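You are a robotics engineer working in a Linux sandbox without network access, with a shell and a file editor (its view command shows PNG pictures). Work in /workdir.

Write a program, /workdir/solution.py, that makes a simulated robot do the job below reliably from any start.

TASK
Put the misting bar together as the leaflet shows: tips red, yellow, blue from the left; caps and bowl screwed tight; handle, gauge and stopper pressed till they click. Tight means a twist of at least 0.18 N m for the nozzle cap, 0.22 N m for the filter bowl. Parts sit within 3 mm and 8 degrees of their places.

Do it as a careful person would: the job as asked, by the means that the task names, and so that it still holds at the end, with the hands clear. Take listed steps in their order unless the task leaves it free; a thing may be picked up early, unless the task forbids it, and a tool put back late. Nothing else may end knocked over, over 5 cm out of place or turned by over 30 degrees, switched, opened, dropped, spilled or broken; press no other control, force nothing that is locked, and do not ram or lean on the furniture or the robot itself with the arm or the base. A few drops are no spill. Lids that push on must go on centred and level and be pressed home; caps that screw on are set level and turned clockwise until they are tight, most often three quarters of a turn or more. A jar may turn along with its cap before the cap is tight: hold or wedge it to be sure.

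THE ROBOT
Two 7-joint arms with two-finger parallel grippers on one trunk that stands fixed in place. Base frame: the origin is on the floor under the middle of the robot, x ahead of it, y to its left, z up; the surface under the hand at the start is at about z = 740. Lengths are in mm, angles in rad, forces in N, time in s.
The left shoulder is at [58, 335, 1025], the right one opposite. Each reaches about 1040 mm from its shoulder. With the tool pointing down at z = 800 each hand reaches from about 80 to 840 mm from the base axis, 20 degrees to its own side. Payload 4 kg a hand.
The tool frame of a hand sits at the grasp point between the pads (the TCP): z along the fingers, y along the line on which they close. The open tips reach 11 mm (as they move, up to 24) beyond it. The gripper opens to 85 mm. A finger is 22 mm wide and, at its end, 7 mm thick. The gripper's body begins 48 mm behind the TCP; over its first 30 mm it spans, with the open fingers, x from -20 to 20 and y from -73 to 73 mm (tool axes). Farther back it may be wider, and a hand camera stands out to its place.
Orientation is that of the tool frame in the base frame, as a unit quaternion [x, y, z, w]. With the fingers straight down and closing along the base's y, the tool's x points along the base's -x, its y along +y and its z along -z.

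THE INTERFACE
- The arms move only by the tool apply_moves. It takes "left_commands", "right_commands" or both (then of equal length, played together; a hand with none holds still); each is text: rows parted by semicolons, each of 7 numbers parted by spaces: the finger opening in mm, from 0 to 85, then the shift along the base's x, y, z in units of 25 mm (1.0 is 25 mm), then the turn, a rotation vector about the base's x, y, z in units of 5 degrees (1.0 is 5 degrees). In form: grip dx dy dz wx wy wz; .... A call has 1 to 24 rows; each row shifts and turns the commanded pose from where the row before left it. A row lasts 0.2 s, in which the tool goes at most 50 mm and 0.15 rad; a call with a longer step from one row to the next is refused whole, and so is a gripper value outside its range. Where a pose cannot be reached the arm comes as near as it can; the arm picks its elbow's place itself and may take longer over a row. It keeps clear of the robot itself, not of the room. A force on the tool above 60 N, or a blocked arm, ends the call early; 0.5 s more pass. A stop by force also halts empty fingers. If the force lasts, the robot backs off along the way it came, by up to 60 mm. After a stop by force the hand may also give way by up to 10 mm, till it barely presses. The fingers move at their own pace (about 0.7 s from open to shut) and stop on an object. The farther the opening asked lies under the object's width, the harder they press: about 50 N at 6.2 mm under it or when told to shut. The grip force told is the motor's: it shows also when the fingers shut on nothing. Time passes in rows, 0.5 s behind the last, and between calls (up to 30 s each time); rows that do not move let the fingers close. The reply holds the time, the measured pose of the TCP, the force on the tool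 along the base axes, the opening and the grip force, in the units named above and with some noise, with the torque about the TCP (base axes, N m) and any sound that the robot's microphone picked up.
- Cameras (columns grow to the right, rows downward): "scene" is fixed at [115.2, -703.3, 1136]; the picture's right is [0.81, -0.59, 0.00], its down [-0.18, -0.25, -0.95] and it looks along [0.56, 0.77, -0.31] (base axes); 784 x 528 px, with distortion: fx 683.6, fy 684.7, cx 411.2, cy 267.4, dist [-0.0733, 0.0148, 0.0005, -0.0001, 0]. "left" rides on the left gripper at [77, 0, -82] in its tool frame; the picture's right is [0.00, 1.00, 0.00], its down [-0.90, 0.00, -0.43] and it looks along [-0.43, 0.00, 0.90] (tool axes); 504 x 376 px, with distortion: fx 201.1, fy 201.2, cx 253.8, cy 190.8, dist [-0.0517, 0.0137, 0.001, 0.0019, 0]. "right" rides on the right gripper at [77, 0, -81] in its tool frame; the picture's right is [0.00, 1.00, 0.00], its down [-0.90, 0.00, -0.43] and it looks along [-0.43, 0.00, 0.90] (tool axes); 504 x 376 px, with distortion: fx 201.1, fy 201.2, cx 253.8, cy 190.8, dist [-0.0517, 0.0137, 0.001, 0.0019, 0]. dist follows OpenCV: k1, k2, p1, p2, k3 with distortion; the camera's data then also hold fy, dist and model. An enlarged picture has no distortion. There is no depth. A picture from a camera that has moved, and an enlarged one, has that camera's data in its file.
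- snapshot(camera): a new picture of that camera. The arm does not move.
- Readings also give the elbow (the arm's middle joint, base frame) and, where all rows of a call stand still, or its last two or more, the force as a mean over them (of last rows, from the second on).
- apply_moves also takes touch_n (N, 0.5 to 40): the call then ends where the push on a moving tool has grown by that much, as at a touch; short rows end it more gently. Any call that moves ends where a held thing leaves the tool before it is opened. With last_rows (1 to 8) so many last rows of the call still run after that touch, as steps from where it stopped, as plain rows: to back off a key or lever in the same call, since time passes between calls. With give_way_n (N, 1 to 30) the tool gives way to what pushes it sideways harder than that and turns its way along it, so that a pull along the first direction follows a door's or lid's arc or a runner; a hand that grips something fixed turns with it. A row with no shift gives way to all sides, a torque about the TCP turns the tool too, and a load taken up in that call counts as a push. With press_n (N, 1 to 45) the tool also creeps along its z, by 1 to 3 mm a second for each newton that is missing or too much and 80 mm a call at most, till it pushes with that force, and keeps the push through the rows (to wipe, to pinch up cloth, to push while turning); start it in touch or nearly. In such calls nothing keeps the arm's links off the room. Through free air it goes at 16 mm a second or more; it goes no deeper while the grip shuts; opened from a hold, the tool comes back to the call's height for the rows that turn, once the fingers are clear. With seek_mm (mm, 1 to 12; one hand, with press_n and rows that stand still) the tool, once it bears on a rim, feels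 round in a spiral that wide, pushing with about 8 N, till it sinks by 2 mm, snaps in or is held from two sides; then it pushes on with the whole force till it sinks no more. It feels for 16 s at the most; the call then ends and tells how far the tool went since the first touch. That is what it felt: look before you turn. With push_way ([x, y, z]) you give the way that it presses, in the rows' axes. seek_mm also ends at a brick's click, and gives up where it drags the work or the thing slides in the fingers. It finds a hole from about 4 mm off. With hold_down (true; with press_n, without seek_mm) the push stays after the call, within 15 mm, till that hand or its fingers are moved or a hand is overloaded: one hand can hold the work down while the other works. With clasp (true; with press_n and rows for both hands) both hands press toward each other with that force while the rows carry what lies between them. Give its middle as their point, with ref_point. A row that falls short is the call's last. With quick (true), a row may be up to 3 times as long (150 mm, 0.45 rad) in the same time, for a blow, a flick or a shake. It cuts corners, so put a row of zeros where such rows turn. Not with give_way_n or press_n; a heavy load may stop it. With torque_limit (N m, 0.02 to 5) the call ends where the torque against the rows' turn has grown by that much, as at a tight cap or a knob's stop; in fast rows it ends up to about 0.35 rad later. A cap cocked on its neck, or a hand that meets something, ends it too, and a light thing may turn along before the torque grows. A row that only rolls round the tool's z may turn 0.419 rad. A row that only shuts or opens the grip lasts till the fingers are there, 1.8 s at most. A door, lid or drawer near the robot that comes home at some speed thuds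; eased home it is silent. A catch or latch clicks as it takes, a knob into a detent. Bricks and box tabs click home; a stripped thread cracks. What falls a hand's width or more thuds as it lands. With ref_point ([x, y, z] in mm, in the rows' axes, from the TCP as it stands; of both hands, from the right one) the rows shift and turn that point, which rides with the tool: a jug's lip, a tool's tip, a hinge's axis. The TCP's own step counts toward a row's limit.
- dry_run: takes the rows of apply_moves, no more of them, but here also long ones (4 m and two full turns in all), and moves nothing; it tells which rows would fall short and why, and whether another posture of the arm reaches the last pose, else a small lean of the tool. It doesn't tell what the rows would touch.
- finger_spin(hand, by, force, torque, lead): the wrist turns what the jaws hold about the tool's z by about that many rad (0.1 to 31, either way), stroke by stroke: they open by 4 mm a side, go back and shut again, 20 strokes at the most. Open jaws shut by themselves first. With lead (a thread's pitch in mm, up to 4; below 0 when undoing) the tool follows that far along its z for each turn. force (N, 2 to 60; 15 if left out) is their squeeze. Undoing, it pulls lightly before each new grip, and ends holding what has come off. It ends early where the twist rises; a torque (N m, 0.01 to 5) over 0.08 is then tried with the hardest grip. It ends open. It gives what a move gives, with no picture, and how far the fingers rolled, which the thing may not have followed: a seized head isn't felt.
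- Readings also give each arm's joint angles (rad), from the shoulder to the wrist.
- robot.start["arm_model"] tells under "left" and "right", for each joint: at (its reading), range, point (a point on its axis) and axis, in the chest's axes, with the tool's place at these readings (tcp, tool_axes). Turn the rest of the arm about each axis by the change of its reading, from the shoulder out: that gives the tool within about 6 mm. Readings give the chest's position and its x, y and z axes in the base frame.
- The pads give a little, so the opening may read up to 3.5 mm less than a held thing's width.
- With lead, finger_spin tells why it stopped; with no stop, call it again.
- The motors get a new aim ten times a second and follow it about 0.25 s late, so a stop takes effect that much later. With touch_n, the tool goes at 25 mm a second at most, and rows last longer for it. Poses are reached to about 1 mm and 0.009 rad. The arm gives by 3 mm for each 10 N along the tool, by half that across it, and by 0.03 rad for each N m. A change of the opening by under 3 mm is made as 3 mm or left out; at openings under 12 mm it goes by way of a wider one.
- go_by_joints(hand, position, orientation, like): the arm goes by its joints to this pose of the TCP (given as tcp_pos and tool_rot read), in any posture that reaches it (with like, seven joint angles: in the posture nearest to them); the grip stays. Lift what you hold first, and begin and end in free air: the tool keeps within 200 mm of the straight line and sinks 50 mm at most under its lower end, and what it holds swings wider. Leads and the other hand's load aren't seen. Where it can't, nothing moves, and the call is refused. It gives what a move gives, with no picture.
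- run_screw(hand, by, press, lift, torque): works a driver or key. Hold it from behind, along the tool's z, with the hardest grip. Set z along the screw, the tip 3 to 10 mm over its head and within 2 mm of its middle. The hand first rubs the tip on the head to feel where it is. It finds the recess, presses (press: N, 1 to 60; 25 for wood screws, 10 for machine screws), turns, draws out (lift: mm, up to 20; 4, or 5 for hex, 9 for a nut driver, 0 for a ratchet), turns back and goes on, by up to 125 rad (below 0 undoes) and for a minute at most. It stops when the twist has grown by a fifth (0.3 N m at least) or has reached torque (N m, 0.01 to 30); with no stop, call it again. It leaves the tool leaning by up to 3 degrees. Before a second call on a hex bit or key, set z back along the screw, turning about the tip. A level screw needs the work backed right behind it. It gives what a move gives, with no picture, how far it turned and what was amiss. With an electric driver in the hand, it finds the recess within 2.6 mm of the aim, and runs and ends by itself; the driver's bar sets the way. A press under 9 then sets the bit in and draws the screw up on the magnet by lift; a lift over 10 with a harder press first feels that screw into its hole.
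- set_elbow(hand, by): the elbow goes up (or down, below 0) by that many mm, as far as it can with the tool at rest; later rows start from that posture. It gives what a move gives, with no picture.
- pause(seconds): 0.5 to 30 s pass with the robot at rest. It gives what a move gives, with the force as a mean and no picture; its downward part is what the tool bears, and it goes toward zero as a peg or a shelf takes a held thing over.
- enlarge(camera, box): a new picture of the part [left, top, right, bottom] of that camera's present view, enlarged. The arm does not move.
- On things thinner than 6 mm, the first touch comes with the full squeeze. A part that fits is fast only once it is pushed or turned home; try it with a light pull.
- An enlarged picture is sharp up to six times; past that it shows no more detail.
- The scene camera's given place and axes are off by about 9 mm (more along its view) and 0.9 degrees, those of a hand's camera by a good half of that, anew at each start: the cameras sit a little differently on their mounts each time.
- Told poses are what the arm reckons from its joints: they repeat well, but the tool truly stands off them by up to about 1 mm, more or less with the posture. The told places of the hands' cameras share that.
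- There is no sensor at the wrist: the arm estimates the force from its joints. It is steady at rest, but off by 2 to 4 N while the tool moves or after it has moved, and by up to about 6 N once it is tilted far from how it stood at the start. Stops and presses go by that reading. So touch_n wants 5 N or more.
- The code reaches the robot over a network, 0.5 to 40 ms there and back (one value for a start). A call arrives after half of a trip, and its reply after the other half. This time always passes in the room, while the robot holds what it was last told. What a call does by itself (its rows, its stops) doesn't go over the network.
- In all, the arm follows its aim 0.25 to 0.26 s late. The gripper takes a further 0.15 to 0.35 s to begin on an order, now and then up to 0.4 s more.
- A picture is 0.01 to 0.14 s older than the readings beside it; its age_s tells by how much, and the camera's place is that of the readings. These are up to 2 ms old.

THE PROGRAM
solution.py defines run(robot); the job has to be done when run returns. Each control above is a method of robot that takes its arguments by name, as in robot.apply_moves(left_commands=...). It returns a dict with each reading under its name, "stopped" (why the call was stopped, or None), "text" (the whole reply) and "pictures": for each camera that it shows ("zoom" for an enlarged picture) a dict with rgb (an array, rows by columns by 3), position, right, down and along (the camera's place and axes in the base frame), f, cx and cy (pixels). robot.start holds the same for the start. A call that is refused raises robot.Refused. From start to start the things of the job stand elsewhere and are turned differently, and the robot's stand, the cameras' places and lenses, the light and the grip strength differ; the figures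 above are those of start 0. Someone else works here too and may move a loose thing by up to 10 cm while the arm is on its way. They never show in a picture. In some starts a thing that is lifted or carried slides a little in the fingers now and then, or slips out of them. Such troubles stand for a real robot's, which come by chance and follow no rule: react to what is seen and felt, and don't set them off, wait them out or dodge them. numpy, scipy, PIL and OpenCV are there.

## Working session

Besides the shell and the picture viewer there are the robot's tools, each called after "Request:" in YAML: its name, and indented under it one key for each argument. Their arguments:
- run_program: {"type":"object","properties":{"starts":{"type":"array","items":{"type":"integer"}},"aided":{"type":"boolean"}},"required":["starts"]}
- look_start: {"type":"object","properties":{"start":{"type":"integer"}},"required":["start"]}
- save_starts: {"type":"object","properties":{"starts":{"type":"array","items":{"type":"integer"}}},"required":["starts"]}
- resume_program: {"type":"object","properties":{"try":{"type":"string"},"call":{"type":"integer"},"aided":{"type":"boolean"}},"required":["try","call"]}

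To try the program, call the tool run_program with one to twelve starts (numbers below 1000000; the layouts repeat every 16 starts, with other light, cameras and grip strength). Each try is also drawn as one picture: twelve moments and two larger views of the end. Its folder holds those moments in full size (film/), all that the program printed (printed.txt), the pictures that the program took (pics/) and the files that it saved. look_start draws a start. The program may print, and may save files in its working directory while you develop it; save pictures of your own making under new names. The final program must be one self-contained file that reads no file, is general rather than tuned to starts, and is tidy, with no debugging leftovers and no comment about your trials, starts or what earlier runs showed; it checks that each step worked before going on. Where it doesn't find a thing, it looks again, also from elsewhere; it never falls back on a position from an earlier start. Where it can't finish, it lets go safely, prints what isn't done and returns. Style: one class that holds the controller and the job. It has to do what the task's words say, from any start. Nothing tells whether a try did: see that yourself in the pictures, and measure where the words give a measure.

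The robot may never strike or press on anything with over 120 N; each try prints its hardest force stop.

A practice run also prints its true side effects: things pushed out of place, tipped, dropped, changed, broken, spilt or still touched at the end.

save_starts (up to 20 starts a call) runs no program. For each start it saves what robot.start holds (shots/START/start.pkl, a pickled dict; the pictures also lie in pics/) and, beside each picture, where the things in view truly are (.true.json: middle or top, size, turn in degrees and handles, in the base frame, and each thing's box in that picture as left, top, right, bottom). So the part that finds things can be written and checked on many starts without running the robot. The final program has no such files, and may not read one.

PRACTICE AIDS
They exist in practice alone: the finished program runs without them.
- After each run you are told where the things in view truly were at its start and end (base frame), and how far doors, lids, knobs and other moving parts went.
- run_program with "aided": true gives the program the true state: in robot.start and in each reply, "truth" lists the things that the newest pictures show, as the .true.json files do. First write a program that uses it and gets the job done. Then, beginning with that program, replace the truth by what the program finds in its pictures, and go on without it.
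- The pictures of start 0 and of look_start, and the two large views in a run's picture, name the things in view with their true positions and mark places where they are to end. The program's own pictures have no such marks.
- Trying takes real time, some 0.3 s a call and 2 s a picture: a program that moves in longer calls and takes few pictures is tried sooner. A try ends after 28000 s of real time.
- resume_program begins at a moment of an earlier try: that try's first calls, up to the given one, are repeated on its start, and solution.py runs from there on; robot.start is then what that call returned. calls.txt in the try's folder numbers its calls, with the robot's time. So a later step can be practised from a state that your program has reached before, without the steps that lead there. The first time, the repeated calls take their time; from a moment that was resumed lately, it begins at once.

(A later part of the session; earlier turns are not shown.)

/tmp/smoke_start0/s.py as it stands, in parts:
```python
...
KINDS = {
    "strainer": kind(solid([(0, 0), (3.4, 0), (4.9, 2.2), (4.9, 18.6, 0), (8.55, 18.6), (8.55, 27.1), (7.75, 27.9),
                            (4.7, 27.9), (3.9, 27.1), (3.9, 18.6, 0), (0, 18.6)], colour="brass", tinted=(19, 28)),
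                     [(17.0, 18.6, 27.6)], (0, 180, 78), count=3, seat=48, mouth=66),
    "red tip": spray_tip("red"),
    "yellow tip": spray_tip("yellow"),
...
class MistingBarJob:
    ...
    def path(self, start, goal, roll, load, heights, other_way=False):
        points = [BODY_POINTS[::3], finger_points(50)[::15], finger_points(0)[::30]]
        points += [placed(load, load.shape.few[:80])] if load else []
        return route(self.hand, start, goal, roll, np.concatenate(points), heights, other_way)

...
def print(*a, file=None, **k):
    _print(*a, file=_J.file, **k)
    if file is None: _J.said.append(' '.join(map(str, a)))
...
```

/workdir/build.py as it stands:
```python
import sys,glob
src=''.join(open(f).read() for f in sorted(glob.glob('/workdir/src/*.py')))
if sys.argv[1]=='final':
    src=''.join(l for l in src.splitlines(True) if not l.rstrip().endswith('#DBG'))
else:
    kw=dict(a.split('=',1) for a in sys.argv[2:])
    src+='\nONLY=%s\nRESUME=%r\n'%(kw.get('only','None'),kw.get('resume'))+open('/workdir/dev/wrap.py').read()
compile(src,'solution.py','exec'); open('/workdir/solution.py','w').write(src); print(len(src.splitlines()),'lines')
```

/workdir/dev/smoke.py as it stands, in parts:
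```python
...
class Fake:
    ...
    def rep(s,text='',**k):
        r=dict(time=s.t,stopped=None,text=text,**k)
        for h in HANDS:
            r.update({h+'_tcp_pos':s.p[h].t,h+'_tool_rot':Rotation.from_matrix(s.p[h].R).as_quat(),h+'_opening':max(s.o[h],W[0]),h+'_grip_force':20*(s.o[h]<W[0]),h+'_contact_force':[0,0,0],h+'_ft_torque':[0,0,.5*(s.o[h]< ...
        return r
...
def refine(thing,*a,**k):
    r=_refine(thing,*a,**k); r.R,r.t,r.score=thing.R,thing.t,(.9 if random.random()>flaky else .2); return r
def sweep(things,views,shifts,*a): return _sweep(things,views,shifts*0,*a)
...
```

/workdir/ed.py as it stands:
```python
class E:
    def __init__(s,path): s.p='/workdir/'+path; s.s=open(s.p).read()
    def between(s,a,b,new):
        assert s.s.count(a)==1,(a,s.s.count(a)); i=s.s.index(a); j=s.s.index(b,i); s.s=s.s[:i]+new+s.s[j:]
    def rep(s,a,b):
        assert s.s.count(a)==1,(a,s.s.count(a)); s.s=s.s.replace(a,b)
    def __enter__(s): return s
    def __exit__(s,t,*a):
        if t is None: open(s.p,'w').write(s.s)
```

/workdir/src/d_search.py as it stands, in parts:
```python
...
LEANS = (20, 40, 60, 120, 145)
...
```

Request:
run_program:
  starts: [3203,3205,3206,3207,3209,3210,3211,3212,3224,3230]
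  aided: true

```text
start 3203: the program ran to its end; ended at 786 s after 584 calls; force stops 0; side effects: none; picture: runs/020_start3203/film.png
truly, at the start (base frame, mm): nozzle strainer middle [489.0, -143.0, 754.0], turned -41.0 degrees; nozzle strainer middle [751.0, -10.0, 754.0], turned -52.0 degrees; nozzle strainer middle [571.0, -329.0, 754.0], turned -48.0 degrees; red spray tip middle [596.0, -268.0, 748.0], turned -163.0 degrees; yellow spray tip middle [719.0, -51.0, 752.0], turned -169.0 degrees; blue spray tip middle [808.0, -315.0, 752.0], turned 54.0 degrees; sealing ring middle [758.0, 280.0, 776.0], turned -92.0 degrees; filter cartridge middle [563.0, 254.0, 769.0], turned 30.0 degrees; nozzle cap middle [846.0, -150.0, 752.0], turned -127.0 degrees; nozzle cap middle [536.0, -246.0, 752.0], turned -161.0 degrees; nozzle cap middle [481.0, 53.0, 752.0], turned -99.0 degrees; filter bowl middle [488.0, 332.0, 764.0], turned 71.0 degrees; valve handle middle [524.0, 164.0, 749.0], turned 58.0 degrees; pressure gauge middle [768.0, 47.0, 761.0], turned 86.0 degrees; drain stopper middle [701.0, 70.0, 747.0], turned 29.0 degrees; green spray tip middle [709.0, -170.0, 770.0], turned -93.0 degrees
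truly, at the end (base frame, mm): nozzle strainer middle [489.0, -143.0, 754.0], turned -41.0 degrees; nozzle strainer middle [751.0, -10.0, 754.0], turned -52.0 degrees; nozzle strainer middle [571.0, -329.0, 754.0], turned -48.0 degrees; red spray tip middle [596.0, -268.0, 748.0], turned -163.0 degrees; yellow spray tip middle [719.0, -51.0, 752.0], turned -169.0 degrees; blue spray tip middle [808.0, -315.0, 752.0], turned 54.0 degrees; sealing ring middle [758.0, 280.0, 776.0], turned -92.0 degrees; filter cartridge middle [563.0, 254.0, 769.0], turned 30.0 degrees; nozzle cap middle [846.0, -150.0, 752.0], turned -127.0 degrees; nozzle cap middle [536.0, -246.0, 752.0], turned -161.0 degrees; nozzle cap middle [481.0, 53.0, 752.0], turned -99.0 degrees; filter bowl middle [488.0, 332.0, 764.0], turned 71.0 degrees; valve handle middle [524.0, 164.0, 749.0], turned 58.0 degrees; pressure gauge middle [621.0, 64.0, 809.0], turned -93.0 degrees; drain stopper middle [701.0, 70.0, 747.0], turned 29.0 degrees
87 mishaps; Not done: strainer at nozzle 1, strainer at nozzle 2, strainer at nozzle 3, red tip at nozzle 1, yellow tip at nozzle 2, blue tip at nozzle 3, cap at nozzle 1, cap at nozzle 2, cap at nozzle 3, ring at filter, cartridge at filter, bowl at filter, handle at valve, stopper at drain

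start 3205: the program ran to its end; ended at 798 s after 620 calls; force stops 0; side effects: none; picture: runs/020_start3205/film.png
truly, at the start (base frame, mm): nozzle strainer middle [828.0, -152.0, 754.0], turned 24.0 degrees; nozzle strainer middle [493.0, 14.0, 754.0], turned -77.0 degrees; nozzle strainer middle [674.0, -273.0, 754.0], turned 127.0 degrees; red spray tip middle [693.0, -197.0, 752.0], turned 124.0 degrees; yellow spray tip middle [682.0, -63.0, 752.0], turned 93.0 degrees; blue spray tip middle [856.0, -215.0, 752.0], turned -146.0 degrees; sealing ring middle [729.0, 277.0, 776.0], turned -106.0 degrees; filter cartridge middle [471.0, 333.0, 769.0], turned 22.0 degrees; nozzle cap middle [771.0, -384.0, 752.0], turned 64.0 degrees; nozzle cap middle [566.0, -348.0, 752.0], turned -146.0 degrees; nozzle cap middle [624.0, -328.0, 752.0], turned 109.0 degrees; filter bowl middle [375.0, 186.0, 764.0], turned -141.0 degrees; valve handle middle [553.0, 352.0, 749.0], turned 127.0 degrees; pressure gauge middle [491.0, 136.0, 761.0], turned 152.0 degrees; drain stopper middle [809.0, 62.0, 747.0], turned -129.0 degrees; gauge holder middle [710.0, 211.0, 758.0], turned -106.0 degrees
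truly, at the end (base frame, mm): nozzle strainer middle [828.0, -152.0, 754.0], turned 24.0 degrees; nozzle strainer middle [493.0, 14.0, 754.0], turned -77.0 degrees; nozzle strainer middle [674.0, -273.0, 754.0], turned 127.0 degrees; red spray tip middle [693.0, -197.0, 752.0], turned 124.0 degrees; yellow spray tip middle [682.0, -63.0, 752.0], turned 93.0 degrees; blue spray tip middle [856.0, -215.0, 752.0], turned -146.0 degrees; sealing ring middle [729.0, 277.0, 776.0], turned -106.0 degrees; filter cartridge middle [471.0, 333.0, 769.0], turned 22.0 degrees; nozzle cap middle [771.0, -384.0, 752.0], turned 64.0 degrees; nozzle cap middle [566.0, -348.0, 752.0], turned -146.0 degrees; nozzle cap middle [624.0, -328.0, 752.0], turned 109.0 degrees; filter bowl middle [375.0, 186.0, 764.0], turned -141.0 degrees; valve handle middle [553.0, 352.0, 749.0], turned 127.0 degrees; pressure gauge middle [491.0, 136.0, 761.0], turned 152.0 degrees; drain stopper middle [809.0, 62.0, 747.0], turned -129.0 degrees
98 mishaps; Not done: strainer at nozzle 1, strainer at nozzle 2, strainer at nozzle 3, red tip at nozzle 1, yellow tip at nozzle 2, blue tip at nozzle 3, cap at nozzle 1, cap at nozzle 2, cap at nozzle 3, ring at filter, cartridge at filter, bowl at filter, handle at valve, gauge at gauge, stopper at drain

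start 3206: the program ran to its end; ended at 749 s after 615 calls; force stops 0; side effects: none; picture: runs/020_start3206/film.png
truly, at the start (base frame, mm): nozzle strainer middle [739.0, -324.0, 754.0], turned -126.0 degrees; nozzle strainer middle [534.0, -104.0, 754.0], turned 20.0 degrees; nozzle strainer middle [760.0, 35.0, 754.0], turned 78.0 degrees; red spray tip middle [804.0, -251.0, 770.0], turned -78.0 degrees; yellow spray tip middle [666.0, -193.0, 764.0], turned -99.0 degrees; blue spray tip middle [793.0, -398.0, 752.0], turned 96.0 degrees; sealing ring middle [697.0, 253.0, 776.0], turned -78.0 degrees; filter cartridge middle [404.0, 76.0, 769.0], turned 162.0 degrees; nozzle cap middle [712.0, -429.0, 752.0], turned 112.0 degrees; nozzle cap middle [544.0, -245.0, 752.0], turned 76.0 degrees; nozzle cap middle [556.0, -348.0, 752.0], turned -101.0 degrees; filter bowl middle [614.0, 480.0, 764.0], turned -99.0 degrees; valve handle middle [459.0, -90.0, 749.0], turned 145.0 degrees; pressure gauge middle [533.0, 284.0, 761.0], turned 121.0 degrees; drain stopper middle [663.0, 325.0, 747.0], turned 3.0 degrees; gauge holder middle [712.0, 187.0, 758.0], turned -78.0 degrees
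truly, at the end (base frame, mm): nozzle strainer middle [739.0, -324.0, 754.0], turned -126.0 degrees; nozzle strainer middle [534.0, -104.0, 754.0], turned 20.0 degrees; nozzle strainer middle [760.0, 35.0, 754.0], turned 78.0 degrees; red spray tip middle [804.0, -251.0, 770.0], turned -78.0 degrees; yellow spray tip middle [666.0, -193.0, 764.0], turned -99.0 degrees; blue spray tip middle [793.0, -398.0, 752.0], turned 96.0 degrees; sealing ring middle [697.0, 253.0, 776.0], turned -78.0 degrees; filter cartridge middle [404.0, 76.0, 769.0], turned 162.0 degrees; nozzle cap middle [712.0, -429.0, 752.0], turned 112.0 degrees; nozzle cap middle [544.0, -245.0, 752.0], turned 76.0 degrees; nozzle cap middle [556.0, -348.0, 752.0], turned -101.0 degrees; filter bowl middle [614.0, 480.0, 764.0], turned -99.0 degrees; valve handle middle [459.0, -90.0, 749.0], turned 145.0 degrees; pressure gauge middle [596.0, 361.0, 761.0], turned 162.0 degrees; drain stopper middle [663.0, 325.0, 747.0], turned 3.0 degrees
98 mishaps; Not done: strainer at nozzle 1, strainer at nozzle 2, strainer at nozzle 3, red tip at nozzle 1, yellow tip at nozzle 2, blue tip at nozzle 3, cap at nozzle 1, cap at nozzle 2, cap at nozzle 3, ring at filter, cartridge at filter, bowl at filter, handle at valve, gauge at gauge, stopper at drain

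start 3207: the program ran to its end; ended at 809 s after 597 calls; force stops 0; side effects: none; picture: runs/020_start3207/film.png
truly, at the start (base frame, mm): nozzle strainer middle [481.0, -168.0, 754.0], turned 133.0 degrees; nozzle strainer middle [776.0, -134.0, 754.0], turned 10.0 degrees; nozzle strainer middle [652.0, -160.0, 754.0], turned -41.0 degrees; red spray tip middle [677.0, -322.0, 752.0], turned -8.0 degrees; yellow spray tip middle [760.0, -178.0, 752.0], turned -115.0 degrees; blue spray tip middle [582.0, -401.0, 752.0], turned -90.0 degrees; sealing ring middle [703.0, 148.0, 776.0], turned -85.0 degrees; filter cartridge middle [369.0, 254.0, 769.0], turned 44.0 degrees; nozzle cap middle [380.0, -364.0, 752.0], turned 37.0 degrees; nozzle cap middle [496.0, -353.0, 752.0], turned 122.0 degrees; nozzle cap middle [671.0, -490.0, 752.0], turned -44.0 degrees; filter bowl middle [429.0, 53.0, 764.0], turned 23.0 degrees; valve handle middle [563.0, 259.0, 749.0], turned 55.0 degrees; pressure gauge middle [792.0, -26.0, 761.0], turned 121.0 degrees; drain stopper middle [506.0, -252.0, 747.0], turned 156.0 degrees; gauge holder middle [709.0, 80.0, 758.0], turned -85.0 degrees
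truly, at the end (base frame, mm): nozzle strainer middle [481.0, -168.0, 754.0], turned 133.0 degrees; nozzle strainer middle [776.0, -134.0, 754.0], turned 10.0 degrees; nozzle strainer middle [652.0, -160.0, 754.0], turned -41.0 degrees; red spray tip middle [677.0, -322.0, 752.0], turned -8.0 degrees; yellow spray tip middle [760.0, -178.0, 752.0], turned -115.0 degrees; blue spray tip middle [582.0, -401.0, 752.0], turned -90.0 degrees; sealing ring middle [703.0, 148.0, 776.0], turned -85.0 degrees; filter cartridge middle [369.0, 254.0, 769.0], turned 44.0 degrees; nozzle cap middle [380.0, -364.0, 752.0], turned 37.0 degrees; nozzle cap middle [496.0, -353.0, 752.0], turned 122.0 degrees; nozzle cap middle [671.0, -490.0, 752.0], turned -44.0 degrees; filter bowl middle [429.0, 53.0, 764.0], turned 23.0 degrees; valve handle middle [563.0, 259.0, 749.0], turned 55.0 degrees; pressure gauge middle [592.0, -49.0, 809.0], turned -84.0 degrees; drain stopper middle [506.0, -252.0, 747.0], turned 156.0 degrees
85 mishaps; Not done: strainer at nozzle 1, strainer at nozzle 2, strainer at nozzle 3, red tip at nozzle 1, yellow tip at nozzle 2, blue tip at nozzle 3, cap at nozzle 1, cap at nozzle 2, cap at nozzle 3, ring at filter, cartridge at filter, bowl at filter, handle at valve, stopper at drain

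start 3209: the program ran to its end; ended at 843 s after 623 calls; force stops 0; side effects: none; picture: runs/020_start3209/film.png
truly, at the start (base frame, mm): nozzle strainer middle [618.0, -104.0, 754.0], turned 28.0 degrees; nozzle strainer middle [557.0, -21.0, 754.0], turned 96.0 degrees; nozzle strainer middle [870.0, 191.0, 754.0], turned -128.0 degrees; red spray tip middle [736.0, -99.0, 764.0], turned -147.0 degrees; yellow spray tip middle [817.0, 99.0, 752.0], turned 104.0 degrees; blue spray tip middle [756.0, -168.0, 752.0], turned 51.0 degrees; sealing ring middle [749.0, 393.0, 776.0], turned -69.0 degrees; filter cartridge middle [457.0, 191.0, 769.0], turned -111.0 degrees; nozzle cap middle [723.0, -273.0, 752.0], turned -94.0 degrees; nozzle cap middle [701.0, -184.0, 752.0], turned 47.0 degrees; nozzle cap middle [729.0, 97.0, 752.0], turned -53.0 degrees; filter bowl middle [483.0, 367.0, 764.0], turned 154.0 degrees; valve handle middle [827.0, 121.0, 749.0], turned -159.0 degrees; pressure gauge middle [653.0, 385.0, 761.0], turned -152.0 degrees; drain stopper middle [517.0, 163.0, 747.0], turned -1.0 degrees
truly, at the end (base frame, mm): nozzle strainer middle [618.0, -104.0, 754.0], turned 28.0 degrees; nozzle strainer middle [557.0, -21.0, 754.0], turned 96.0 degrees; nozzle strainer middle [870.0, 191.0, 754.0], turned -128.0 degrees; red spray tip middle [736.0, -99.0, 764.0], turned -147.0 degrees; yellow spray tip middle [817.0, 99.0, 752.0], turned 104.0 degrees; blue spray tip middle [756.0, -168.0, 752.0], turned 51.0 degrees; sealing ring middle [744.0, 389.0, 774.0], turned -61.0 degrees; filter cartridge middle [457.0, 191.0, 769.0], turned -111.0 degrees; nozzle cap middle [723.0, -273.0, 752.0], turned -94.0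 degrees; nozzle cap middle [701.0, -184.0, 752.0], turned 47.0 degrees; nozzle cap middle [729.0, 97.0, 752.0], turned -53.0 degrees; filter bowl middle [483.0, 367.0, 764.0], turned 154.0 degrees; valve handle middle [827.0, 121.0, 749.0], turned -159.0 degrees; pressure gauge middle [705.0, 323.0, 761.0], turned 100.0 degrees; drain stopper middle [517.0, 163.0, 747.0], turned -1.0 degrees
98 mishaps; Not done: strainer at nozzle 1, strainer at nozzle 2, strainer at nozzle 3, red tip at nozzle 1, yellow tip at nozzle 2, blue tip at nozzle 3, cap at nozzle 1, cap at nozzle 2, cap at nozzle 3, ring at filter, cartridge at filter, bowl at filter, handle at valve, gauge at gauge, stopper at drain

start 3210: the program ran to its end; ended at 775 s after 583 calls; force stops 0; side effects: none; picture: runs/020_start3210/film.png
truly, at the start (base frame, mm): nozzle strainer middle [943.0, -35.0, 754.0], turned 30.0 degrees; nozzle strainer middle [776.0, 273.0, 754.0], turned -163.0 degrees; nozzle strainer middle [502.0, 2.0, 754.0], turned 9.0 degrees; red spray tip middle [698.0, -8.0, 752.0], turned 47.0 degrees; yellow spray tip middle [721.0, 130.0, 752.0], turned -109.0 degrees; blue spray tip middle [608.0, -99.0, 752.0], turned 154.0 degrees; sealing ring middle [719.0, 530.0, 776.0], turned -92.0 degrees; filter cartridge middle [356.0, 408.0, 769.0], turned -158.0 degrees; nozzle cap middle [520.0, 141.0, 752.0], turned -107.0 degrees; nozzle cap middle [662.0, -192.0, 752.0], turned 8.0 degrees; nozzle cap middle [739.0, 204.0, 752.0], turned 8.0 degrees; filter bowl middle [544.0, 634.0, 764.0], turned 76.0 degrees; valve handle middle [465.0, 307.0, 749.0], turned -83.0 degrees; pressure gauge middle [467.0, 514.0, 761.0], turned 121.0 degrees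; drain stopper middle [563.0, 518.0, 747.0], turned 39.0 degrees; green spray tip middle [762.0, 77.0, 770.0], turned -85.0 degrees
truly, at the end (base frame, mm): nozzle strainer middle [943.0, -35.0, 754.0], turned 30.0 degrees; nozzle strainer middle [776.0, 273.0, 754.0], turned -163.0 degrees; nozzle strainer middle [502.0, 2.0, 754.0], turned 9.0 degrees; red spray tip middle [698.0, -8.0, 752.0], turned 47.0 degrees; yellow spray tip middle [721.0, 130.0, 752.0], turned -109.0 degrees; blue spray tip middle [608.0, -99.0, 752.0], turned 154.0 degrees; sealing ring middle [719.0, 530.0, 776.0], turned -92.0 degrees; filter cartridge middle [356.0, 408.0, 769.0], turned -158.0 degrees; nozzle cap middle [520.0, 141.0, 752.0], turned -107.0 degrees; nozzle cap middle [662.0, -192.0, 752.0], turned 8.0 degrees; nozzle cap middle [739.0, 204.0, 752.0], turned 8.0 degrees; filter bowl middle [544.0, 634.0, 764.0], turned 76.0 degrees; valve handle middle [465.0, 307.0, 749.0], turned -83.0 degrees; pressure gauge middle [589.0, 275.0, 809.0], turned -80.0 degrees; drain stopper middle [563.0, 518.0, 747.0], turned 39.0 degrees
85 mishaps; Not done: strainer at nozzle 1, strainer at nozzle 2, strainer at nozzle 3, red tip at nozzle 1, yellow tip at nozzle 2, blue tip at nozzle 3, cap at nozzle 1, cap at nozzle 2, cap at nozzle 3, ring at filter, cartridge at filter, bowl at filter, handle at valve, stopper at drain

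start 3211: the program ran to its end; ended at 832 s after 616 calls; force stops 0; side effects: none; picture: runs/020_start3211/film.png
truly, at the start (base frame, mm): nozzle strainer middle [438.0, 59.0, 754.0], turned 137.0 degrees; nozzle strainer middle [538.0, -241.0, 754.0], turned 14.0 degrees; nozzle strainer middle [611.0, -244.0, 754.0], turned -130.0 degrees; red spray tip middle [735.0, -144.0, 752.0], turned -159.0 degrees; yellow spray tip middle [651.0, 34.0, 752.0], turned -155.0 degrees; blue spray tip middle [791.0, -157.0, 752.0], turned -68.0 degrees; sealing ring middle [684.0, 400.0, 776.0], turned -84.0 degrees; filter cartridge middle [397.0, 324.0, 769.0], turned 134.0 degrees; nozzle cap middle [475.0, -171.0, 752.0], turned 126.0 degrees; nozzle cap middle [486.0, 65.0, 752.0], turned 105.0 degrees; nozzle cap middle [699.0, 122.0, 752.0], turned 99.0 degrees; filter bowl middle [520.0, 508.0, 764.0], turned 13.0 degrees; valve handle middle [476.0, 284.0, 749.0], turned -168.0 degrees; pressure gauge middle [458.0, 129.0, 761.0], turned 162.0 degrees; drain stopper middle [769.0, 382.0, 747.0], turned -169.0 degrees; green spray tip middle [658.0, -60.0, 770.0], turned -97.0 degrees
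truly, at the end (base frame, mm): nozzle strainer middle [418.0, 124.0, 747.0], turned 70.0 degrees; nozzle strainer middle [538.0, -241.0, 754.0], turned 14.0 degrees; nozzle strainer middle [611.0, -244.0, 754.0], turned -130.0 degrees; red spray tip middle [735.0, -144.0, 752.0], turned -159.0 degrees; yellow spray tip middle [651.0, 34.0, 752.0], turned -155.0 degrees; blue spray tip middle [791.0, -157.0, 752.0], turned -68.0 degrees; sealing ring middle [684.0, 400.0, 776.0], turned -84.0 degrees; filter cartridge middle [397.0, 324.0, 769.0], turned 134.0 degrees; nozzle cap middle [475.0, -171.0, 752.0], turned 126.0 degrees; nozzle cap middle [486.0, 65.0, 752.0], turned 105.0 degrees; nozzle cap middle [699.0, 122.0, 752.0], turned 99.0 degrees; filter bowl middle [520.0, 508.0, 764.0], turned 13.0 degrees; valve handle middle [476.0, 284.0, 749.0], turned -168.0 degrees; pressure gauge middle [458.0, 129.0, 761.0], turned 162.0 degrees; drain stopper middle [769.0, 382.0, 747.0], turned -169.0 degrees
98 mishaps; Not done: strainer at nozzle 1, strainer at nozzle 2, strainer at nozzle 3, red tip at nozzle 1, yellow tip at nozzle 2, blue tip at nozzle 3, cap at nozzle 1, cap at nozzle 2, cap at nozzle 3, ring at filter, cartridge at filter, bowl at filter, handle at valve, gauge at gauge, stopper at drain

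start 3212: the program ran to its end; ended at 722 s after 610 calls; force stops 0; side effects: none; picture: runs/020_start3212/film.png
truly, at the start (base frame, mm): nozzle strainer middle [550.0, -239.0, 754.0], turned -137.0 degrees; nozzle strainer middle [376.0, -383.0, 754.0], turned -78.0 degrees; nozzle strainer middle [851.0, -208.0, 754.0], turned -47.0 degrees; red spray tip middle [600.0, -338.0, 752.0], turned -108.0 degrees; yellow spray tip middle [677.0, -71.0, 764.0], turned -37.0 degrees; blue spray tip middle [642.0, -422.0, 752.0], turned -170.0 degrees; sealing ring middle [829.0, 117.0, 776.0], turned -97.0 degrees; filter cartridge middle [748.0, 430.0, 769.0], turned 35.0 degrees; nozzle cap middle [515.0, -495.0, 752.0], turned -154.0 degrees; nozzle cap middle [724.0, -530.0, 752.0], turned 42.0 degrees; nozzle cap middle [428.0, -199.0, 752.0], turned 157.0 degrees; filter bowl middle [832.0, 261.0, 764.0], turned 127.0 degrees; valve handle middle [754.0, 165.0, 749.0], turned -177.0 degrees; pressure gauge middle [501.0, -3.0, 761.0], turned -163.0 degrees; drain stopper middle [526.0, 207.0, 747.0], turned -102.0 degrees; green spray tip middle [707.0, -280.0, 770.0], turned -99.0 degrees
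truly, at the end (base frame, mm): nozzle strainer middle [550.0, -239.0, 754.0], turned -137.0 degrees; nozzle strainer middle [376.0, -383.0, 754.0], turned -78.0 degrees; nozzle strainer middle [851.0, -208.0, 754.0], turned -47.0 degrees; red spray tip middle [600.0, -338.0, 752.0], turned -108.0 degrees; yellow spray tip middle [677.0, -71.0, 764.0], turned -37.0 degrees; blue spray tip middle [642.0, -422.0, 752.0], turned -170.0 degrees; sealing ring middle [829.0, 117.0, 776.0], turned -97.0 degrees; filter cartridge middle [748.0, 430.0, 769.0], turned 35.0 degrees; nozzle cap middle [515.0, -495.0, 752.0], turned -154.0 degrees; nozzle cap middle [724.0, -530.0, 752.0], turned 42.0 degrees; nozzle cap middle [428.0, -199.0, 752.0], turned 157.0 degrees; filter bowl middle [832.0, 261.0, 764.0], turned 127.0 degrees; valve handle middle [754.0, 165.0, 749.0], turned -177.0 degrees; pressure gauge middle [501.0, -3.0, 761.0], turned -163.0 degrees; drain stopper middle [526.0, 207.0, 747.0], turned -102.0 degrees
98 mishaps; Not done: strainer at nozzle 1, strainer at nozzle 2, strainer at nozzle 3, red tip at nozzle 1, yellow tip at nozzle 2, blue tip at nozzle 3, cap at nozzle 1, cap at nozzle 2, cap at nozzle 3, ring at filter, cartridge at filter, bowl at filter, handle at valve, gauge at gauge, stopper at drain

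start 3224: the program ran to its end; ended at 829 s after 646 calls; force stops 0; side effects: none; picture: runs/020_start3224/film.png
truly, at the start (base frame, mm): nozzle strainer middle [487.0, -7.0, 754.0], turned 158.0 degrees; nozzle strainer middle [795.0, -321.0, 754.0], turned -151.0 degrees; nozzle strainer middle [471.0, -58.0, 754.0], turned 88.0 degrees; red spray tip middle [564.0, -290.0, 752.0], turned 76.0 degrees; yellow spray tip middle [620.0, -130.0, 750.0], turned 122.0 degrees; blue spray tip middle [621.0, -363.0, 748.0], turned 145.0 degrees; sealing ring middle [709.0, 287.0, 776.0], turned -92.0 degrees; filter cartridge middle [787.0, 121.0, 769.0], turned -111.0 degrees; nozzle cap middle [679.0, -54.0, 752.0], turned 165.0 degrees; nozzle cap middle [491.0, -442.0, 752.0], turned -3.0 degrees; nozzle cap middle [622.0, -416.0, 752.0], turned -7.0 degrees; filter bowl middle [367.0, 254.0, 764.0], turned 166.0 degrees; valve handle middle [693.0, 66.0, 749.0], turned 135.0 degrees; pressure gauge middle [434.0, 20.0, 761.0], turned -118.0 degrees; drain stopper middle [475.0, 158.0, 747.0], turned -38.0 degrees; green spray tip middle [661.0, -210.0, 770.0], turned -95.0 degrees
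truly, at the end (base frame, mm): nozzle strainer middle [487.0, -7.0, 754.0], turned 158.0 degrees; nozzle strainer middle [795.0, -321.0, 754.0], turned -151.0 degrees; nozzle strainer middle [471.0, -58.0, 754.0], turned 88.0 degrees; red spray tip middle [564.0, -290.0, 752.0], turned 76.0 degrees; yellow spray tip middle [620.0, -130.0, 750.0], turned 122.0 degrees; blue spray tip middle [621.0, -363.0, 748.0], turned 145.0 degrees; sealing ring middle [709.0, 287.0, 776.0], turned -92.0 degrees; filter cartridge middle [787.0, 121.0, 769.0], turned -111.0 degrees; nozzle cap middle [679.0, -54.0, 752.0], turned 165.0 degrees; nozzle cap middle [491.0, -442.0, 752.0], turned -3.0 degrees; nozzle cap middle [622.0, -416.0, 752.0], turned -7.0 degrees; filter bowl middle [367.0, 254.0, 764.0], turned 166.0 degrees; valve handle middle [693.0, 66.0, 749.0], turned 135.0 degrees; pressure gauge middle [434.0, 20.0, 761.0], turned -118.0 degrees; drain stopper middle [475.0, 158.0, 747.0], turned -38.0 degrees
98 mishaps; Not done: strainer at nozzle 1, strainer at nozzle 2, strainer at nozzle 3, red tip at nozzle 1, yellow tip at nozzle 2, blue tip at nozzle 3, cap at nozzle 1, cap at nozzle 2, cap at nozzle 3, ring at filter, cartridge at filter, bowl at filter, handle at valve, gauge at gauge, stopper at drain

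start 3230: the program ran to its end; ended at 841 s after 619 calls; force stops 0; side effects: none; picture: runs/020_start3230/film.png
truly, at the start (base frame, mm): nozzle strainer middle [431.0, 93.0, 754.0], turned 159.0 degrees; nozzle strainer middle [500.0, -205.0, 754.0], turned 1.0 degrees; nozzle strainer middle [378.0, 12.0, 754.0], turned -35.0 degrees; red spray tip middle [813.0, -119.0, 748.0], turned 81.0 degrees; yellow spray tip middle [746.0, 41.0, 752.0], turned 14.0 degrees; blue spray tip middle [701.0, -228.0, 752.0], turned 19.0 degrees; sealing ring middle [694.0, 438.0, 776.0], turned -75.0 degrees; filter cartridge middle [644.0, 216.0, 769.0], turned -93.0 degrees; nozzle cap middle [487.0, -154.0, 752.0], turned 51.0 degrees; nozzle cap middle [782.0, -34.0, 752.0], turned 114.0 degrees; nozzle cap middle [691.0, 167.0, 752.0], turned 168.0 degrees; filter bowl middle [431.0, 324.0, 764.0], turned 157.0 degrees; valve handle middle [759.0, 219.0, 749.0], turned 123.0 degrees; pressure gauge middle [667.0, 537.0, 761.0], turned -90.0 degrees; drain stopper middle [598.0, 446.0, 747.0], turned -28.0 degrees; green spray tip middle [661.0, 5.0, 770.0], turned -88.0 degrees
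truly, at the end (base frame, mm): nozzle strainer middle [431.0, 93.0, 754.0], turned 159.0 degrees; nozzle strainer middle [500.0, -205.0, 754.0], turned 1.0 degrees; nozzle strainer middle [378.0, 12.0, 754.0], turned -35.0 degrees; red spray tip middle [813.0, -119.0, 748.0], turned 81.0 degrees; yellow spray tip middle [746.0, 41.0, 752.0], turned 14.0 degrees; blue spray tip middle [701.0, -228.0, 752.0], turned 19.0 degrees; sealing ring middle [694.0, 438.0, 776.0], turned -75.0 degrees; filter cartridge middle [644.0, 216.0, 769.0], turned -93.0 degrees; nozzle cap middle [487.0, -154.0, 752.0], turned 51.0 degrees; nozzle cap middle [782.0, -34.0, 752.0], turned 114.0 degrees; nozzle cap middle [691.0, 167.0, 752.0], turned 168.0 degrees; filter bowl middle [431.0, 324.0, 764.0], turned 157.0 degrees; valve handle middle [759.0, 219.0, 749.0], turned 123.0 degrees; pressure gauge middle [667.0, 537.0, 761.0], turned -90.0 degrees; drain stopper middle [598.0, 446.0, 747.0], turned -28.0 degrees
98 mishaps; Not done: strainer at nozzle 1, strainer at nozzle 2, strainer at nozzle 3, red tip at nozzle 1, yellow tip at nozzle 2, blue tip at nozzle 3, cap at nozzle 1, cap at nozzle 2, cap at nozzle 3, ring at filter, cartridge at filter, bowl at filter, handle at valve, gauge at gauge, stopper at drain
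```

```bash
cd /workdir; cat runs/020*/log.txt | grep -E "^[a-z].* for .*: " | sed 's/.*: //' | cut -c1-100 | sort | uniq -c | sort -rn | head; grep -A25 -m1 "=== STEP" runs/020_start3205/log.txt | cut -c1-260
```

```text
    943 CRASH                                      ~~~~~~~~^~~~~~~~~~~~~~~~~~~~~~~~~~~~~~~~~~~~~
86 44s r === STEP strainer nozzle 1 real 179 cpu 26
87 44s r way right 0.57 failed False 2 ([ 673.6 -273.2  784.1] sl1@-172 yaw-165) ([597.7  -2.2 831.9] sl0@0 yaw-142)
90 72s r CRASH Traceback (most recent call last):
  File "solution.py", line 1930, in advance
    try: MistingBarJob.advance(self, step)
         ~~~~~~~~~~~~~~~~~~~~~^^^^^^^^^^^^
  File "solution.py", line 1821, in advance
    if not self.bring(seat):
           ~~~~~~~~~~^^^^^^
  File "solution.py", line 1705, in bring
    self.move(part, way)
    ~~~~~~~~~^^^^^^^^^^^
  File "solution.py", line 1658, in move
    self.take(part, way)
    ~~~~~~~~~^^^^^^^^^^^
  File "solution.py", line 1606, in take
    part, way.take = self.confirm(part, way.take)
                     ~~~~~~~~~~~~^^^^^^^^^^^^^^^^
  File "solution.py", line 1517, in confirm
    seen = recognise(part, [self.look(middle(part), part.shape.span + 25)], self.heights(part))
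  File "solution.py", line 800, in recognise
    groups = [(tilt,) for tilt in KINDS[part.name].rests] + [LEANS] * (part.leaning or same.score < 0.68)
                                                            ~~~~~~~~^~~~~~~~~~~~~~~~~~~~~~~~~~~~~~~~~~~~~
TypeError: can't multiply sequence by non-int of type 'numpy.bool'

strainer for nozzle 1: CRASH                                      ~~~~~~~~^~~~~~~~~~~~~~~~~~~~~~~~~~~~~~~~~~~~~
```

```bash
cd /workdir && cat src/d_search.py; grep -n "\] \* (" src/*.py | cut -c1-170
```

```text
# ---------------------------------------------------------------- finding things

PLAN_X, PLAN_Y = np.arange(200.0, 1130, 3), np.arange(-720.0, 800, 3)
LEANS = (20, 40, 60, 120, 145)
LIKELY = 0.55


def plan_maps(views, colours, level, heights=None):
    """For each colour, how strongly the views show it over each cell of the table, at the heights in level."""
    grid = np.c_[lattice(PLAN_X, PLAN_Y), np.broadcast_to(level, len(PLAN_X) * len(PLAN_Y))]
    total, count = np.zeros((len(colours), len(grid)), np.float32), np.zeros(len(grid), np.float32)
    for view in views:
        shown = visible(view, grid, heights)
        pixels = project(view, grid[shown])
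        count[shown] += 1
        for layer, colour in zip(total, colours):
            layer[shown] += lookup(colour_map(view, colour), pixels) / 255
    return dict(zip(colours, (total / np.maximum(count, 1)).reshape(-1, len(PLAN_X), len(PLAN_Y))))


def peaks(plan, size):
    """Places of the patches of about that size in a map, strongest first, leaving out long and broad areas."""
    plan = np.minimum(*(cv2.morphologyEx(plan, cv2.MORPH_TOPHAT, np.ones(line, np.uint8))
                        for line in ((1, 25), (25, 1))))
    plan = cv2.GaussianBlur(plan, (0, 0), size / 9) - cv2.GaussianBlur(plan, (0, 0), size / 3)
    rows, columns = np.nonzero((plan == grown(plan, 5)) & (plan > 0.025))
    best = np.argsort(-plan[rows, columns])
    return np.c_[PLAN_X[rows[best]], PLAN_Y[columns[best]]]


def flat_shifts(reach, gap):
    side = np.arange(-round(reach / gap), round(reach / gap) + 1) * gap
    return lattice(side, side, [0.0])


def best_views(views, thing, count, heights=None):
    """The views that show the thing best, from different directions."""
    points, centre = placed(thing, thing.shape.few[:40]), middle(thing)
    merits = np.array([visible(view, points, heights).mean() ** 2 * np.sqrt(pixels_per_mm(view, centre))
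                       for view in views])
    ways, chosen = np.array([view.eye - centre for view in views]), []
    while len(chosen) < count and merits.max() > 0.1:
        chosen.append(views[merits.argmax()])
        merits = merits * (angle(ways, ways[merits.argmax()]) > 5)
    return chosen


def sweep(things, views, shifts, heights=None):
    """Each of these guesses at its best shift, best first."""
    side, results = round(len(shifts) ** 0.5), []
    for thing in things:
        marks = [agreement(view, thing, shifts, heights) for view in views]
        weights = np.array([shown ** 2 for _, shown in marks])
        exact = np.array([score for score, _ in marks], np.float32)
        loose = np.array([cv2.dilate(score.reshape(side, side), np.ones((3, 3))).ravel() for score in exact])
        total = weights @ (exact + loose) / (2 * max(weights.sum(), 0.3))
        results.append(make(thing.name, thing.shape, thing.R, thing.t + shifts[total.argmax()]))
        results[-1].score = total.max()
    return sorted(results, key=lambda thing: -thing.score)


def station(bar, name):
    along, shape = STATIONS[name]
    return make(name, shape, bar.R, placed(bar, np.array([0, along, 0])))


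def bar_pieces(bar):
    lying = bar.R @ turn([-np.pi / 2, 0, 0])
    return ([station(bar, name) for name in STATIONS] + [make("board", BOARD, bar.R, bar.t)]
            + [make("pipe", pipe, lying, bar.t + PIPE_HEIGHT * UP) for pipe in PIPES]
            + [make("valve", VALVE_BODY, bar.R, station(bar, "valve").t)])


def find_bar(views):
    """The bar, known by its two blue fittings on a dark pipe; None if the views don't show it."""
    spots = peaks(plan_maps(views, ["blue"], TABLE + 64)["blue"], 16)[:12]
    dark = plan_maps(views, ["dark"], TABLE + 38)["dark"]
    strips = lattice([0.0, -32, 32], np.arange(0.0, 440, 5), [0.0])
    best, best_score = None, 0.3
    for drain in spots:
        for gauge in spots[np.abs(np.linalg.norm(spots - drain, axis=1) - STATIONS["gauge"][0]) < 18]:
            bar = Record(R=yawed(heading(gauge - drain) - 90), t=np.r_[drain, TABLE])
            pipe, *sides = lookup(dark, (placed(bar, strips)[:, 1::-1] - [PLAN_Y[0], PLAN_X[0]]) / 3).reshape(3, -1)
            score = np.mean(pipe - np.mean(sides, 0))
            if score > best_score:
                best, best_score = bar, score
    return best


def port_marks(views, bar, names, reach):
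    """Where the views show the tops of these stations, as (view, point in the bar's frame, pixel)."""
    marks = []
    for view in views:
        for name in names:
            guess = station(bar, name)
            if visible(view, placed(guess, guess.shape.few[:40])).all():
                found = refine(sweep([guess], [view], flat_shifts(reach, 1))[0], [view], spread([2, 2, 0.01], 0.01),
                               (1.5, 1, 0.7))
                top = np.array([0, 0, PORT_HEIGHT])
                if found.score > 0.45:
                    marks.append((view, top + [0, STATIONS[name][0], 0],
                                  project(view, placed(found, top) + found.offsets[0])))
    return marks


def calibrate(marks, bar):
    """The bar's pose and the seat of each camera on its mount that explain the marks best."""
    eyes, axes = (np.array([getattr(view, key) for view, _, _ in marks]) for key in ("told_eye", "told_axes"))
    hands = np.array([HANDS.index(view.hand) for view, _, _ in marks])
    points = np.array([point for _, point, _ in marks])
    rays = np.array([(pixel - view.centre) / view.f for view, _, pixel in marks])
    # The bar's shift and turn; then for each hand its camera's shift and turn, and the error of its told place.
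    scales = np.r_[50, 50, 10, np.tile([4, 4, 4, 0.012, 0.012, 0.012, 0.7, 0.7, 0.7], 2)]

    def unpack(x):
        x = x * scales
        return Record(R=yawed(x[2]) @ bar.R, t=bar.t + [x[0], x[1], 0]), x[3:].reshape(2, 9)

    def misfits(x):
        pose, own = unpack(x)
        own = own[hands]
        local = np.einsum("ni,nij->nj", placed(pose, points) - eyes - own[:, 6:], axes) - own[:, :3]
        local = np.einsum("ni,nij->nj", local, turn(own[:, 3:6]))
        error = (local[:, :2] - rays * local[:, 2:]) / (local[:, 2:] / 400)
        return np.r_[(error / (1 + (error ** 2).sum(1, keepdims=True) / 4) ** 0.3).ravel(), x]

    pose, own = unpack(least_squares(misfits, np.zeros(len(scales))).x)
    return pose, dict(zip(HANDS, own[:, :6]))


def find_behind(overviews, views, bar, name, heights):
    """A tray or the leaflet; they stand behind the bar and roughly in line with it."""
    shape, lean, depths = SURROUNDINGS[name]
    found = []
    for spot in placed(bar, lattice(steps(*depths, 52), steps(-120, 600, 52), [0.0])):
        yaws = np.arange(-12, 13, 2) if lean else np.arange(-30, 31, 4)
        guesses = [make(name, shape, bar.R @ yawed(yaw) @ tilted(lean), spot) for yaw in yaws]
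        chosen = best_views(overviews, guesses[len(yaws) // 2], 2)
        if chosen:
            found += sweep(guesses, chosen, flat_shifts(24, 4), heights)[:2]
    found = sorted(found, key=lambda thing: -thing.score)[:5]
    return max((refine(thing, best_views(views, thing, 4), spread([5, 5, 0.3], [0.1, 0.1, 2]), (7, 5, 3, 2, 2), heights)
                for thing in found), key=lambda thing: thing.score, default=None)


def height_map(bar, surroundings):
    things = bar_pieces(bar) + surroundings
    things += [make("stand", LEAFLET_STAND, thing.R @ tilted(-SURROUNDINGS["leaflet"][1]), thing.t)
               for thing in surroundings if thing.name == "leaflet"]
    return stamp(np.full(MAP_SIZE, TABLE, np.float32), things)


def resting(name, R, spot, level):
    """A part turned by R with its middle over a spot and its lowest point at a level."""
    shape = KINDS[name].shape
    return make(name, shape, R, np.r_[spot[:2] - (R @ shape.middle)[:2], level - (shape.skin @ R[2]).min()])


def levels_near(heights, spot):
    """The heights of the flat tops around a spot; a tray also holds things in its holes."""
    patch = heights[cells(spot[:2] + lattice(*[np.arange(-14, 15.0)] * 2))].round()
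    levels, counts = np.unique(patch, return_counts=True)
    levels = list(levels[(counts > 45) & (levels < TABLE + 35)])
    return levels + [TABLE + 18] * (TABLE + 23 in levels)


def read_dial(gauge, views, spin):
    """Turns a gauge by up to spin so that its x axis points up the dial, and weighs the print into its score."""
    flat = lattice(*[np.arange(-13, 13.1, 0.65)] * 2)
    flat = np.c_[flat, np.full(len(flat), 42.0)][np.linalg.norm(flat, axis=1) < 13]
    turns = yawed(sorted(np.arange(-spin, spin, 2.5), key=abs))
    local = flat @ turns
    radius, bearing = np.linalg.norm(flat[:, :2], axis=1), heading(local)
    arc = np.hypot(radius - 10.35, np.maximum(np.abs(bearing + 8) - 38, 0) / 5.5) - 1
    needle = radius * np.sin(np.radians(np.minimum(np.abs(wrapped(bearing - 135)), 90))) - 0.2
    ink = np.clip(0.5 - np.minimum(np.minimum(arc, needle), radius - 2) / 2, 0, 1)
    matches = []
    for view, offset in zip(views, gauge.offsets):
        points = placed(gauge, flat) + offset
        if angle(gauge.R[:, 2], view.eye - points[0]) < 65 and visible(view, points[::20]).mean() > 0.85:
            grey = lookup(view.soft, project(view, points)).sum(1, float)
            matches.append(unit(ink - ink.mean(1, keepdims=True)) @ unit(grey.mean() - grey))
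    match = np.mean(matches, 0) if matches else np.array([gauge.score - 0.1])
    gauge.R = gauge.R @ turns[match.argmax()]
    gauge.score = min(0.45 * gauge.score + 0.62 * match.max(), 1)


def fit_part(guess, views, heights, doubt, reaches=(2.5, 1.8, 1.2, 1, 1), spin=180):
    part = refine(guess, views, doubt, reaches, heights)
    if part.name == "gauge":
        read_dial(part, views, spin)
    return part


def identify(name, spot, views, heights, tilts):
    """The pose in which a part of this kind near a spot explains the views best, or None.

    At one of its rests a part keeps its tilt and stays on its support; at other tilts it leans freely.
    """
    model, levels = KINDS[name], levels_near(heights, spot)
    views = best_views(views, resting(name, np.eye(3), spot, max(levels, default=TABLE)), 3, heights)
    if not (levels and views and tilts):
        return None
    free = tilts[0] not in model.rests
    turns = [yawed(yaw) @ tilted(tilt) for tilt in tilts
             for yaw in range(0, 1 if model.round and tilt % 180 == 0 else 360, 30 if free else 15)]
    guesses = [resting(name, R, spot, level) for R in turns for level in (levels[:1] if free else levels)]
    shifts = flat_shifts(12 + 15 * (model.shape.span > 60), 1.5)
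    if len(guesses) > 6:
        guesses, shifts = sweep(guesses, views[:1], shifts, heights)[:6 + 8 * free], flat_shifts(4.5, 1.5)
    guesses = [guess for guess in sweep(guesses, views, shifts, heights)[:3 + 3 * free] if guess.score > 0.35]
    doubt = spread([3, 3, 2], 12) if free else spread([3, 3, 0.7], [1, 1, 8])
    part = max((fit_part(guess, views, heights, doubt) for guess in guesses if guess.score > guesses[0].score - 0.1),
               key=lambda part: part.score, default=None)
    if part:
        part.score *= min(0.7 + 0.2 * part.evidence, 1) - 0.03 * free
        part.leaning = free
    return part


def recognise(part, views, heights):
    """A part as close views show it: near the pose it was thought to have, unless another one fits clearly better."""
    doubt = spread([2.5, 2.5, 1.2], 8) if part.leaning else spread([3, 3, 0.5], [0.7, 0.7, 8])
    same = fit_part(sweep([part], views, flat_shifts(6, 1.5), heights)[0], views, heights, doubt)
    same.leaning = part.leaning
    groups = [(tilt,) for tilt in KINDS[part.name].rests] + [LEANS] * (part.leaning or same.score < 0.68)
    rivals = filter(None, (identify(part.name, middle(part), views, heights, tilts) for tilts in groups))
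    return max((rival for rival in rivals if rival.score > max(same.score + 0.04, 0.62)),
               key=lambda rival: rival.score, default=same)


def find_held(load, views):
    """The pose of a part in the fingers, where it may have slid or swung; all is in the tool's frame."""
    pads = (tip_reach(load.width) - 7) * UP
    swung = [make(load.name, load.shape, R @ load.R, pads + R @ (load.t - pads))
             for R in tilted(np.r_[0, np.linspace(-55, 55, 12)])]
    guesses = swung[:1] + sweep(swung, views, flat_shifts(9, 1)[:, [0, 2, 1]])[:5]
    options = [fit_part(guess, views, None, spread([1.5, 1.2, 2], [1.5, 8, 3]), (3, 2.5, 1.8, 1.2, 1, 1), spin=5)
               for guess in guesses]
    return max(options, key=lambda option: option.score + 0.1 * (option is options[0]))


def find_perched(seat, views, heights):
    """The pose of a part that sits in, or askew on, its place."""
    leans = [np.zeros(3)] + [np.radians(tilt) * yawed(way)[:, 0] for tilt in (15, 35) for way in range(0, 360, 45)]
    guesses = [make(seat.name, seat.shape, turn(lean) @ seat.R, seat.t + lift * UP)
               for lift in (0, 4, 8, 13, 18) for lean in leans]
    guesses = [seat] + sweep(guesses, views, flat_shifts(7.5, 1.5), heights)[:4]
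    part = max((fit_part(guess, views, heights, spread(3, 12)) for guess in guesses), key=lambda part: part.score)
    part.leaning = True
    return part


def is_seated(part, seat):
    symmetry = KINDS[part.name].symmetry
    spin = (heading(part.R[:, 0] @ seat.R) + symmetry / 2) % symmetry - symmetry / 2
    *aside, above = middle(part) - middle(seat)
    return (np.hypot(*aside) < 3 and -9 < above < 4.3 and angle(part.R[:, 2], UP) < 7
            and (abs(spin) < 6.5 or symmetry < 90))


def overlapping(a, b):
    core = placed(a, 0.8 * a.shape.few + 0.2 * a.shape.middle)
    return inside(b.shape, (core - b.t) @ b.R).mean() > 0.05 or np.linalg.norm(middle(a) - middle(b)) < 12


def find_parts(views, known, heights):
    """The parts that the views show besides the known ones: first those at their usual rest, then the others."""
    parts, found = list(known), []

    def wanted(name):
        return KINDS[name].count - sum(part.name == name for part in parts)

    names = [name for name in KINDS if wanted(name) > 0]
    support = heights[cells(lattice(PLAN_X, PLAN_Y))]
    open_ground = grown(support.reshape(len(PLAN_X), -1), 1) < TABLE + 37
    colours = {KINDS[name].shape.colour for name in names} - {"pale"} | {"brass"}
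    plans = plan_maps(views, sorted(colours), np.minimum(support + 12, TABLE + 38), heights)
    if "gauge" in names:
        plans["pale"] = 2 * plan_maps(views, ["green line"], support + 40, heights)["green line"] + plans["brass"] / 4
    for stage, needed in enumerate((0.68, 0.68, 0.68, LIKELY)):
        for name in names:
            model = KINDS[name]
            tilts = (model.rests[:1], model.rests[1:], LEANS, ())[stage]
            if wanted(name) > 0:
                spots = peaks(plans[model.shape.colour] * open_ground, 25 if model.shape.colour == "dark" else 15)
                spots = [spot for spot in spots
                         if all(np.linalg.norm(spot - middle(part)[:2]) > part.shape.span / 2.5 for part in parts)]
                count = 30 if tilts == (0,) and model.round else wanted(name) + (6, 3, 2, 0)[stage]
                found += filter(None, (identify(name, spot, views, heights, tilts) for spot in spots[:count]))
        for part in sorted(found, key=lambda part: -part.score):
            if part.score > needed and wanted(part.name) > 0 and not any(overlapping(part, other) for other in parts):
                parts.append(part)
    return parts[len(known):]


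src/a_geometry.py:154:        cosine = (corner[0] - normal[1] / normal[0] * (eye[2] - corner[1])) / distance
src/c_vision.py:90:            match = np.clip((205 - level) / 70, 0, 1)[shade] * (1 - match)
src/c_vision.py:92:            match = np.clip((level - 50) / 60, 0, 1)[shade] * (1 - match)
src/d_search.py:164:    return levels + [TABLE + 18] * (TABLE + 23 in levels)
src/d_search.py:226:    groups = [(tilt,) for tilt in KINDS[part.name].rests] + [LEANS] * (part.leaning or same.score < 0.68)
src/e_planning.py:30:    across = -SIDES[hand] * (tool.t - WRIST * tool.R[..., 2])[..., 1]
src/f_job.py:55:        self.call("apply_moves", **self.rows([self.tool()] * (rows + 1)), **options)
src/f_job.py:298:        self.loose = [other for other in self.loose if other is not part] + [by] * (by is not None)
src/f_job.py:324:        return (seen.t - base.t) * [1, 1, 0] * (seen.score > 0.4 and seen.evidence > 0.05)
src/f_job.py:554:            self.twist_by(SIDES[self.hand] * (180 - self.roll()) - STROKE / 2 - 25, 22)
```

```bash
cd /workdir && cat runs/020*/log.txt | grep -E "Error" | sort | uniq -c; for r in runs/020*; do echo $r; awk '/ parts /{f=1} /=== STEP/{exit} f' $r/log.txt | sed 's/.*parts \[//' | python3 -c "
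import sys,re
n=0
for l in sys.stdin:
    n+=1
    m=re.search(r'err\[(.*?)\]',l)
    e=[float(x) for x in m.group(1).split()] if m else [99]
    s=float(re.search(r' s(\d\.\d+)',l).group(1))
    if max(map(abs,e))>2.5 or s<0.66: print('   ',l.strip()[:150])
print('   count',n)
"; done
```

```text
   1886 TypeError: can't multiply sequence by non-int of type 'numpy.bool'
runs/020_start3203
   count 16
runs/020_start3205
   count 16
runs/020_start3206
   count 16
runs/020_start3207
   count 16
runs/020_start3209
   count 16
runs/020_start3210
   count 16
runs/020_start3211
   count 16
runs/020_start3212
   count 16
runs/020_start3224
   count 16
runs/020_start3230
   count 16
```

```bash
cd /workdir && rm -rf runs/020*/pics && python3 - <<'EOF'
import sys; sys.path.insert(0,'dev')
from ed import E
with E('src/d_search.py') as e:
    e.rep("""    groups = [(tilt,) for tilt in KINDS[part.name].rests] + [LEANS] * (part.leaning or same.score < 0.68)
""","""    groups = [(tilt,) for tilt in KINDS[part.name].rests] + ([LEANS] if part.leaning or same.score < 0.68 else [])
""")
with E('dev/smoke.py') as e:
    e.rep("(.9 if random.random()>flaky else .2)","np.float64(.9 if random.random()>flaky else .2)")
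EOF
python3 build.py dev && time python3 dev/smoke.py 013_start1600 0.1 2>&1 | tail -20; grep -c CRASH /tmp/smoke_start0/log.txt;  grep -E "^[a-z].* for .*: " /tmp/smoke_start0/log.txt | sed 's/.*: //' | cut -c1-100 | sort | uniq -c | sort -rn | head
```

```text
1947 lines
82 mishaps; Not done: strainer at nozzle 1, strainer at nozzle 2, strainer at nozzle 3, red tip at nozzle 1, yellow tip at nozzle 2, blue tip at nozzle 3, cap at nozzle 1, cap at nozzle 2, cap at nozzle 3, ring at filter, cartridge at filter, bowl at filter, handle at valve, gauge at gauge, stopper at drain
0
     69 it doesn't go in
     12 it isn't where it was
      1 the arm can't get there
real	4m3.563s
user	3m55.944s
sys	0m7.918s
```

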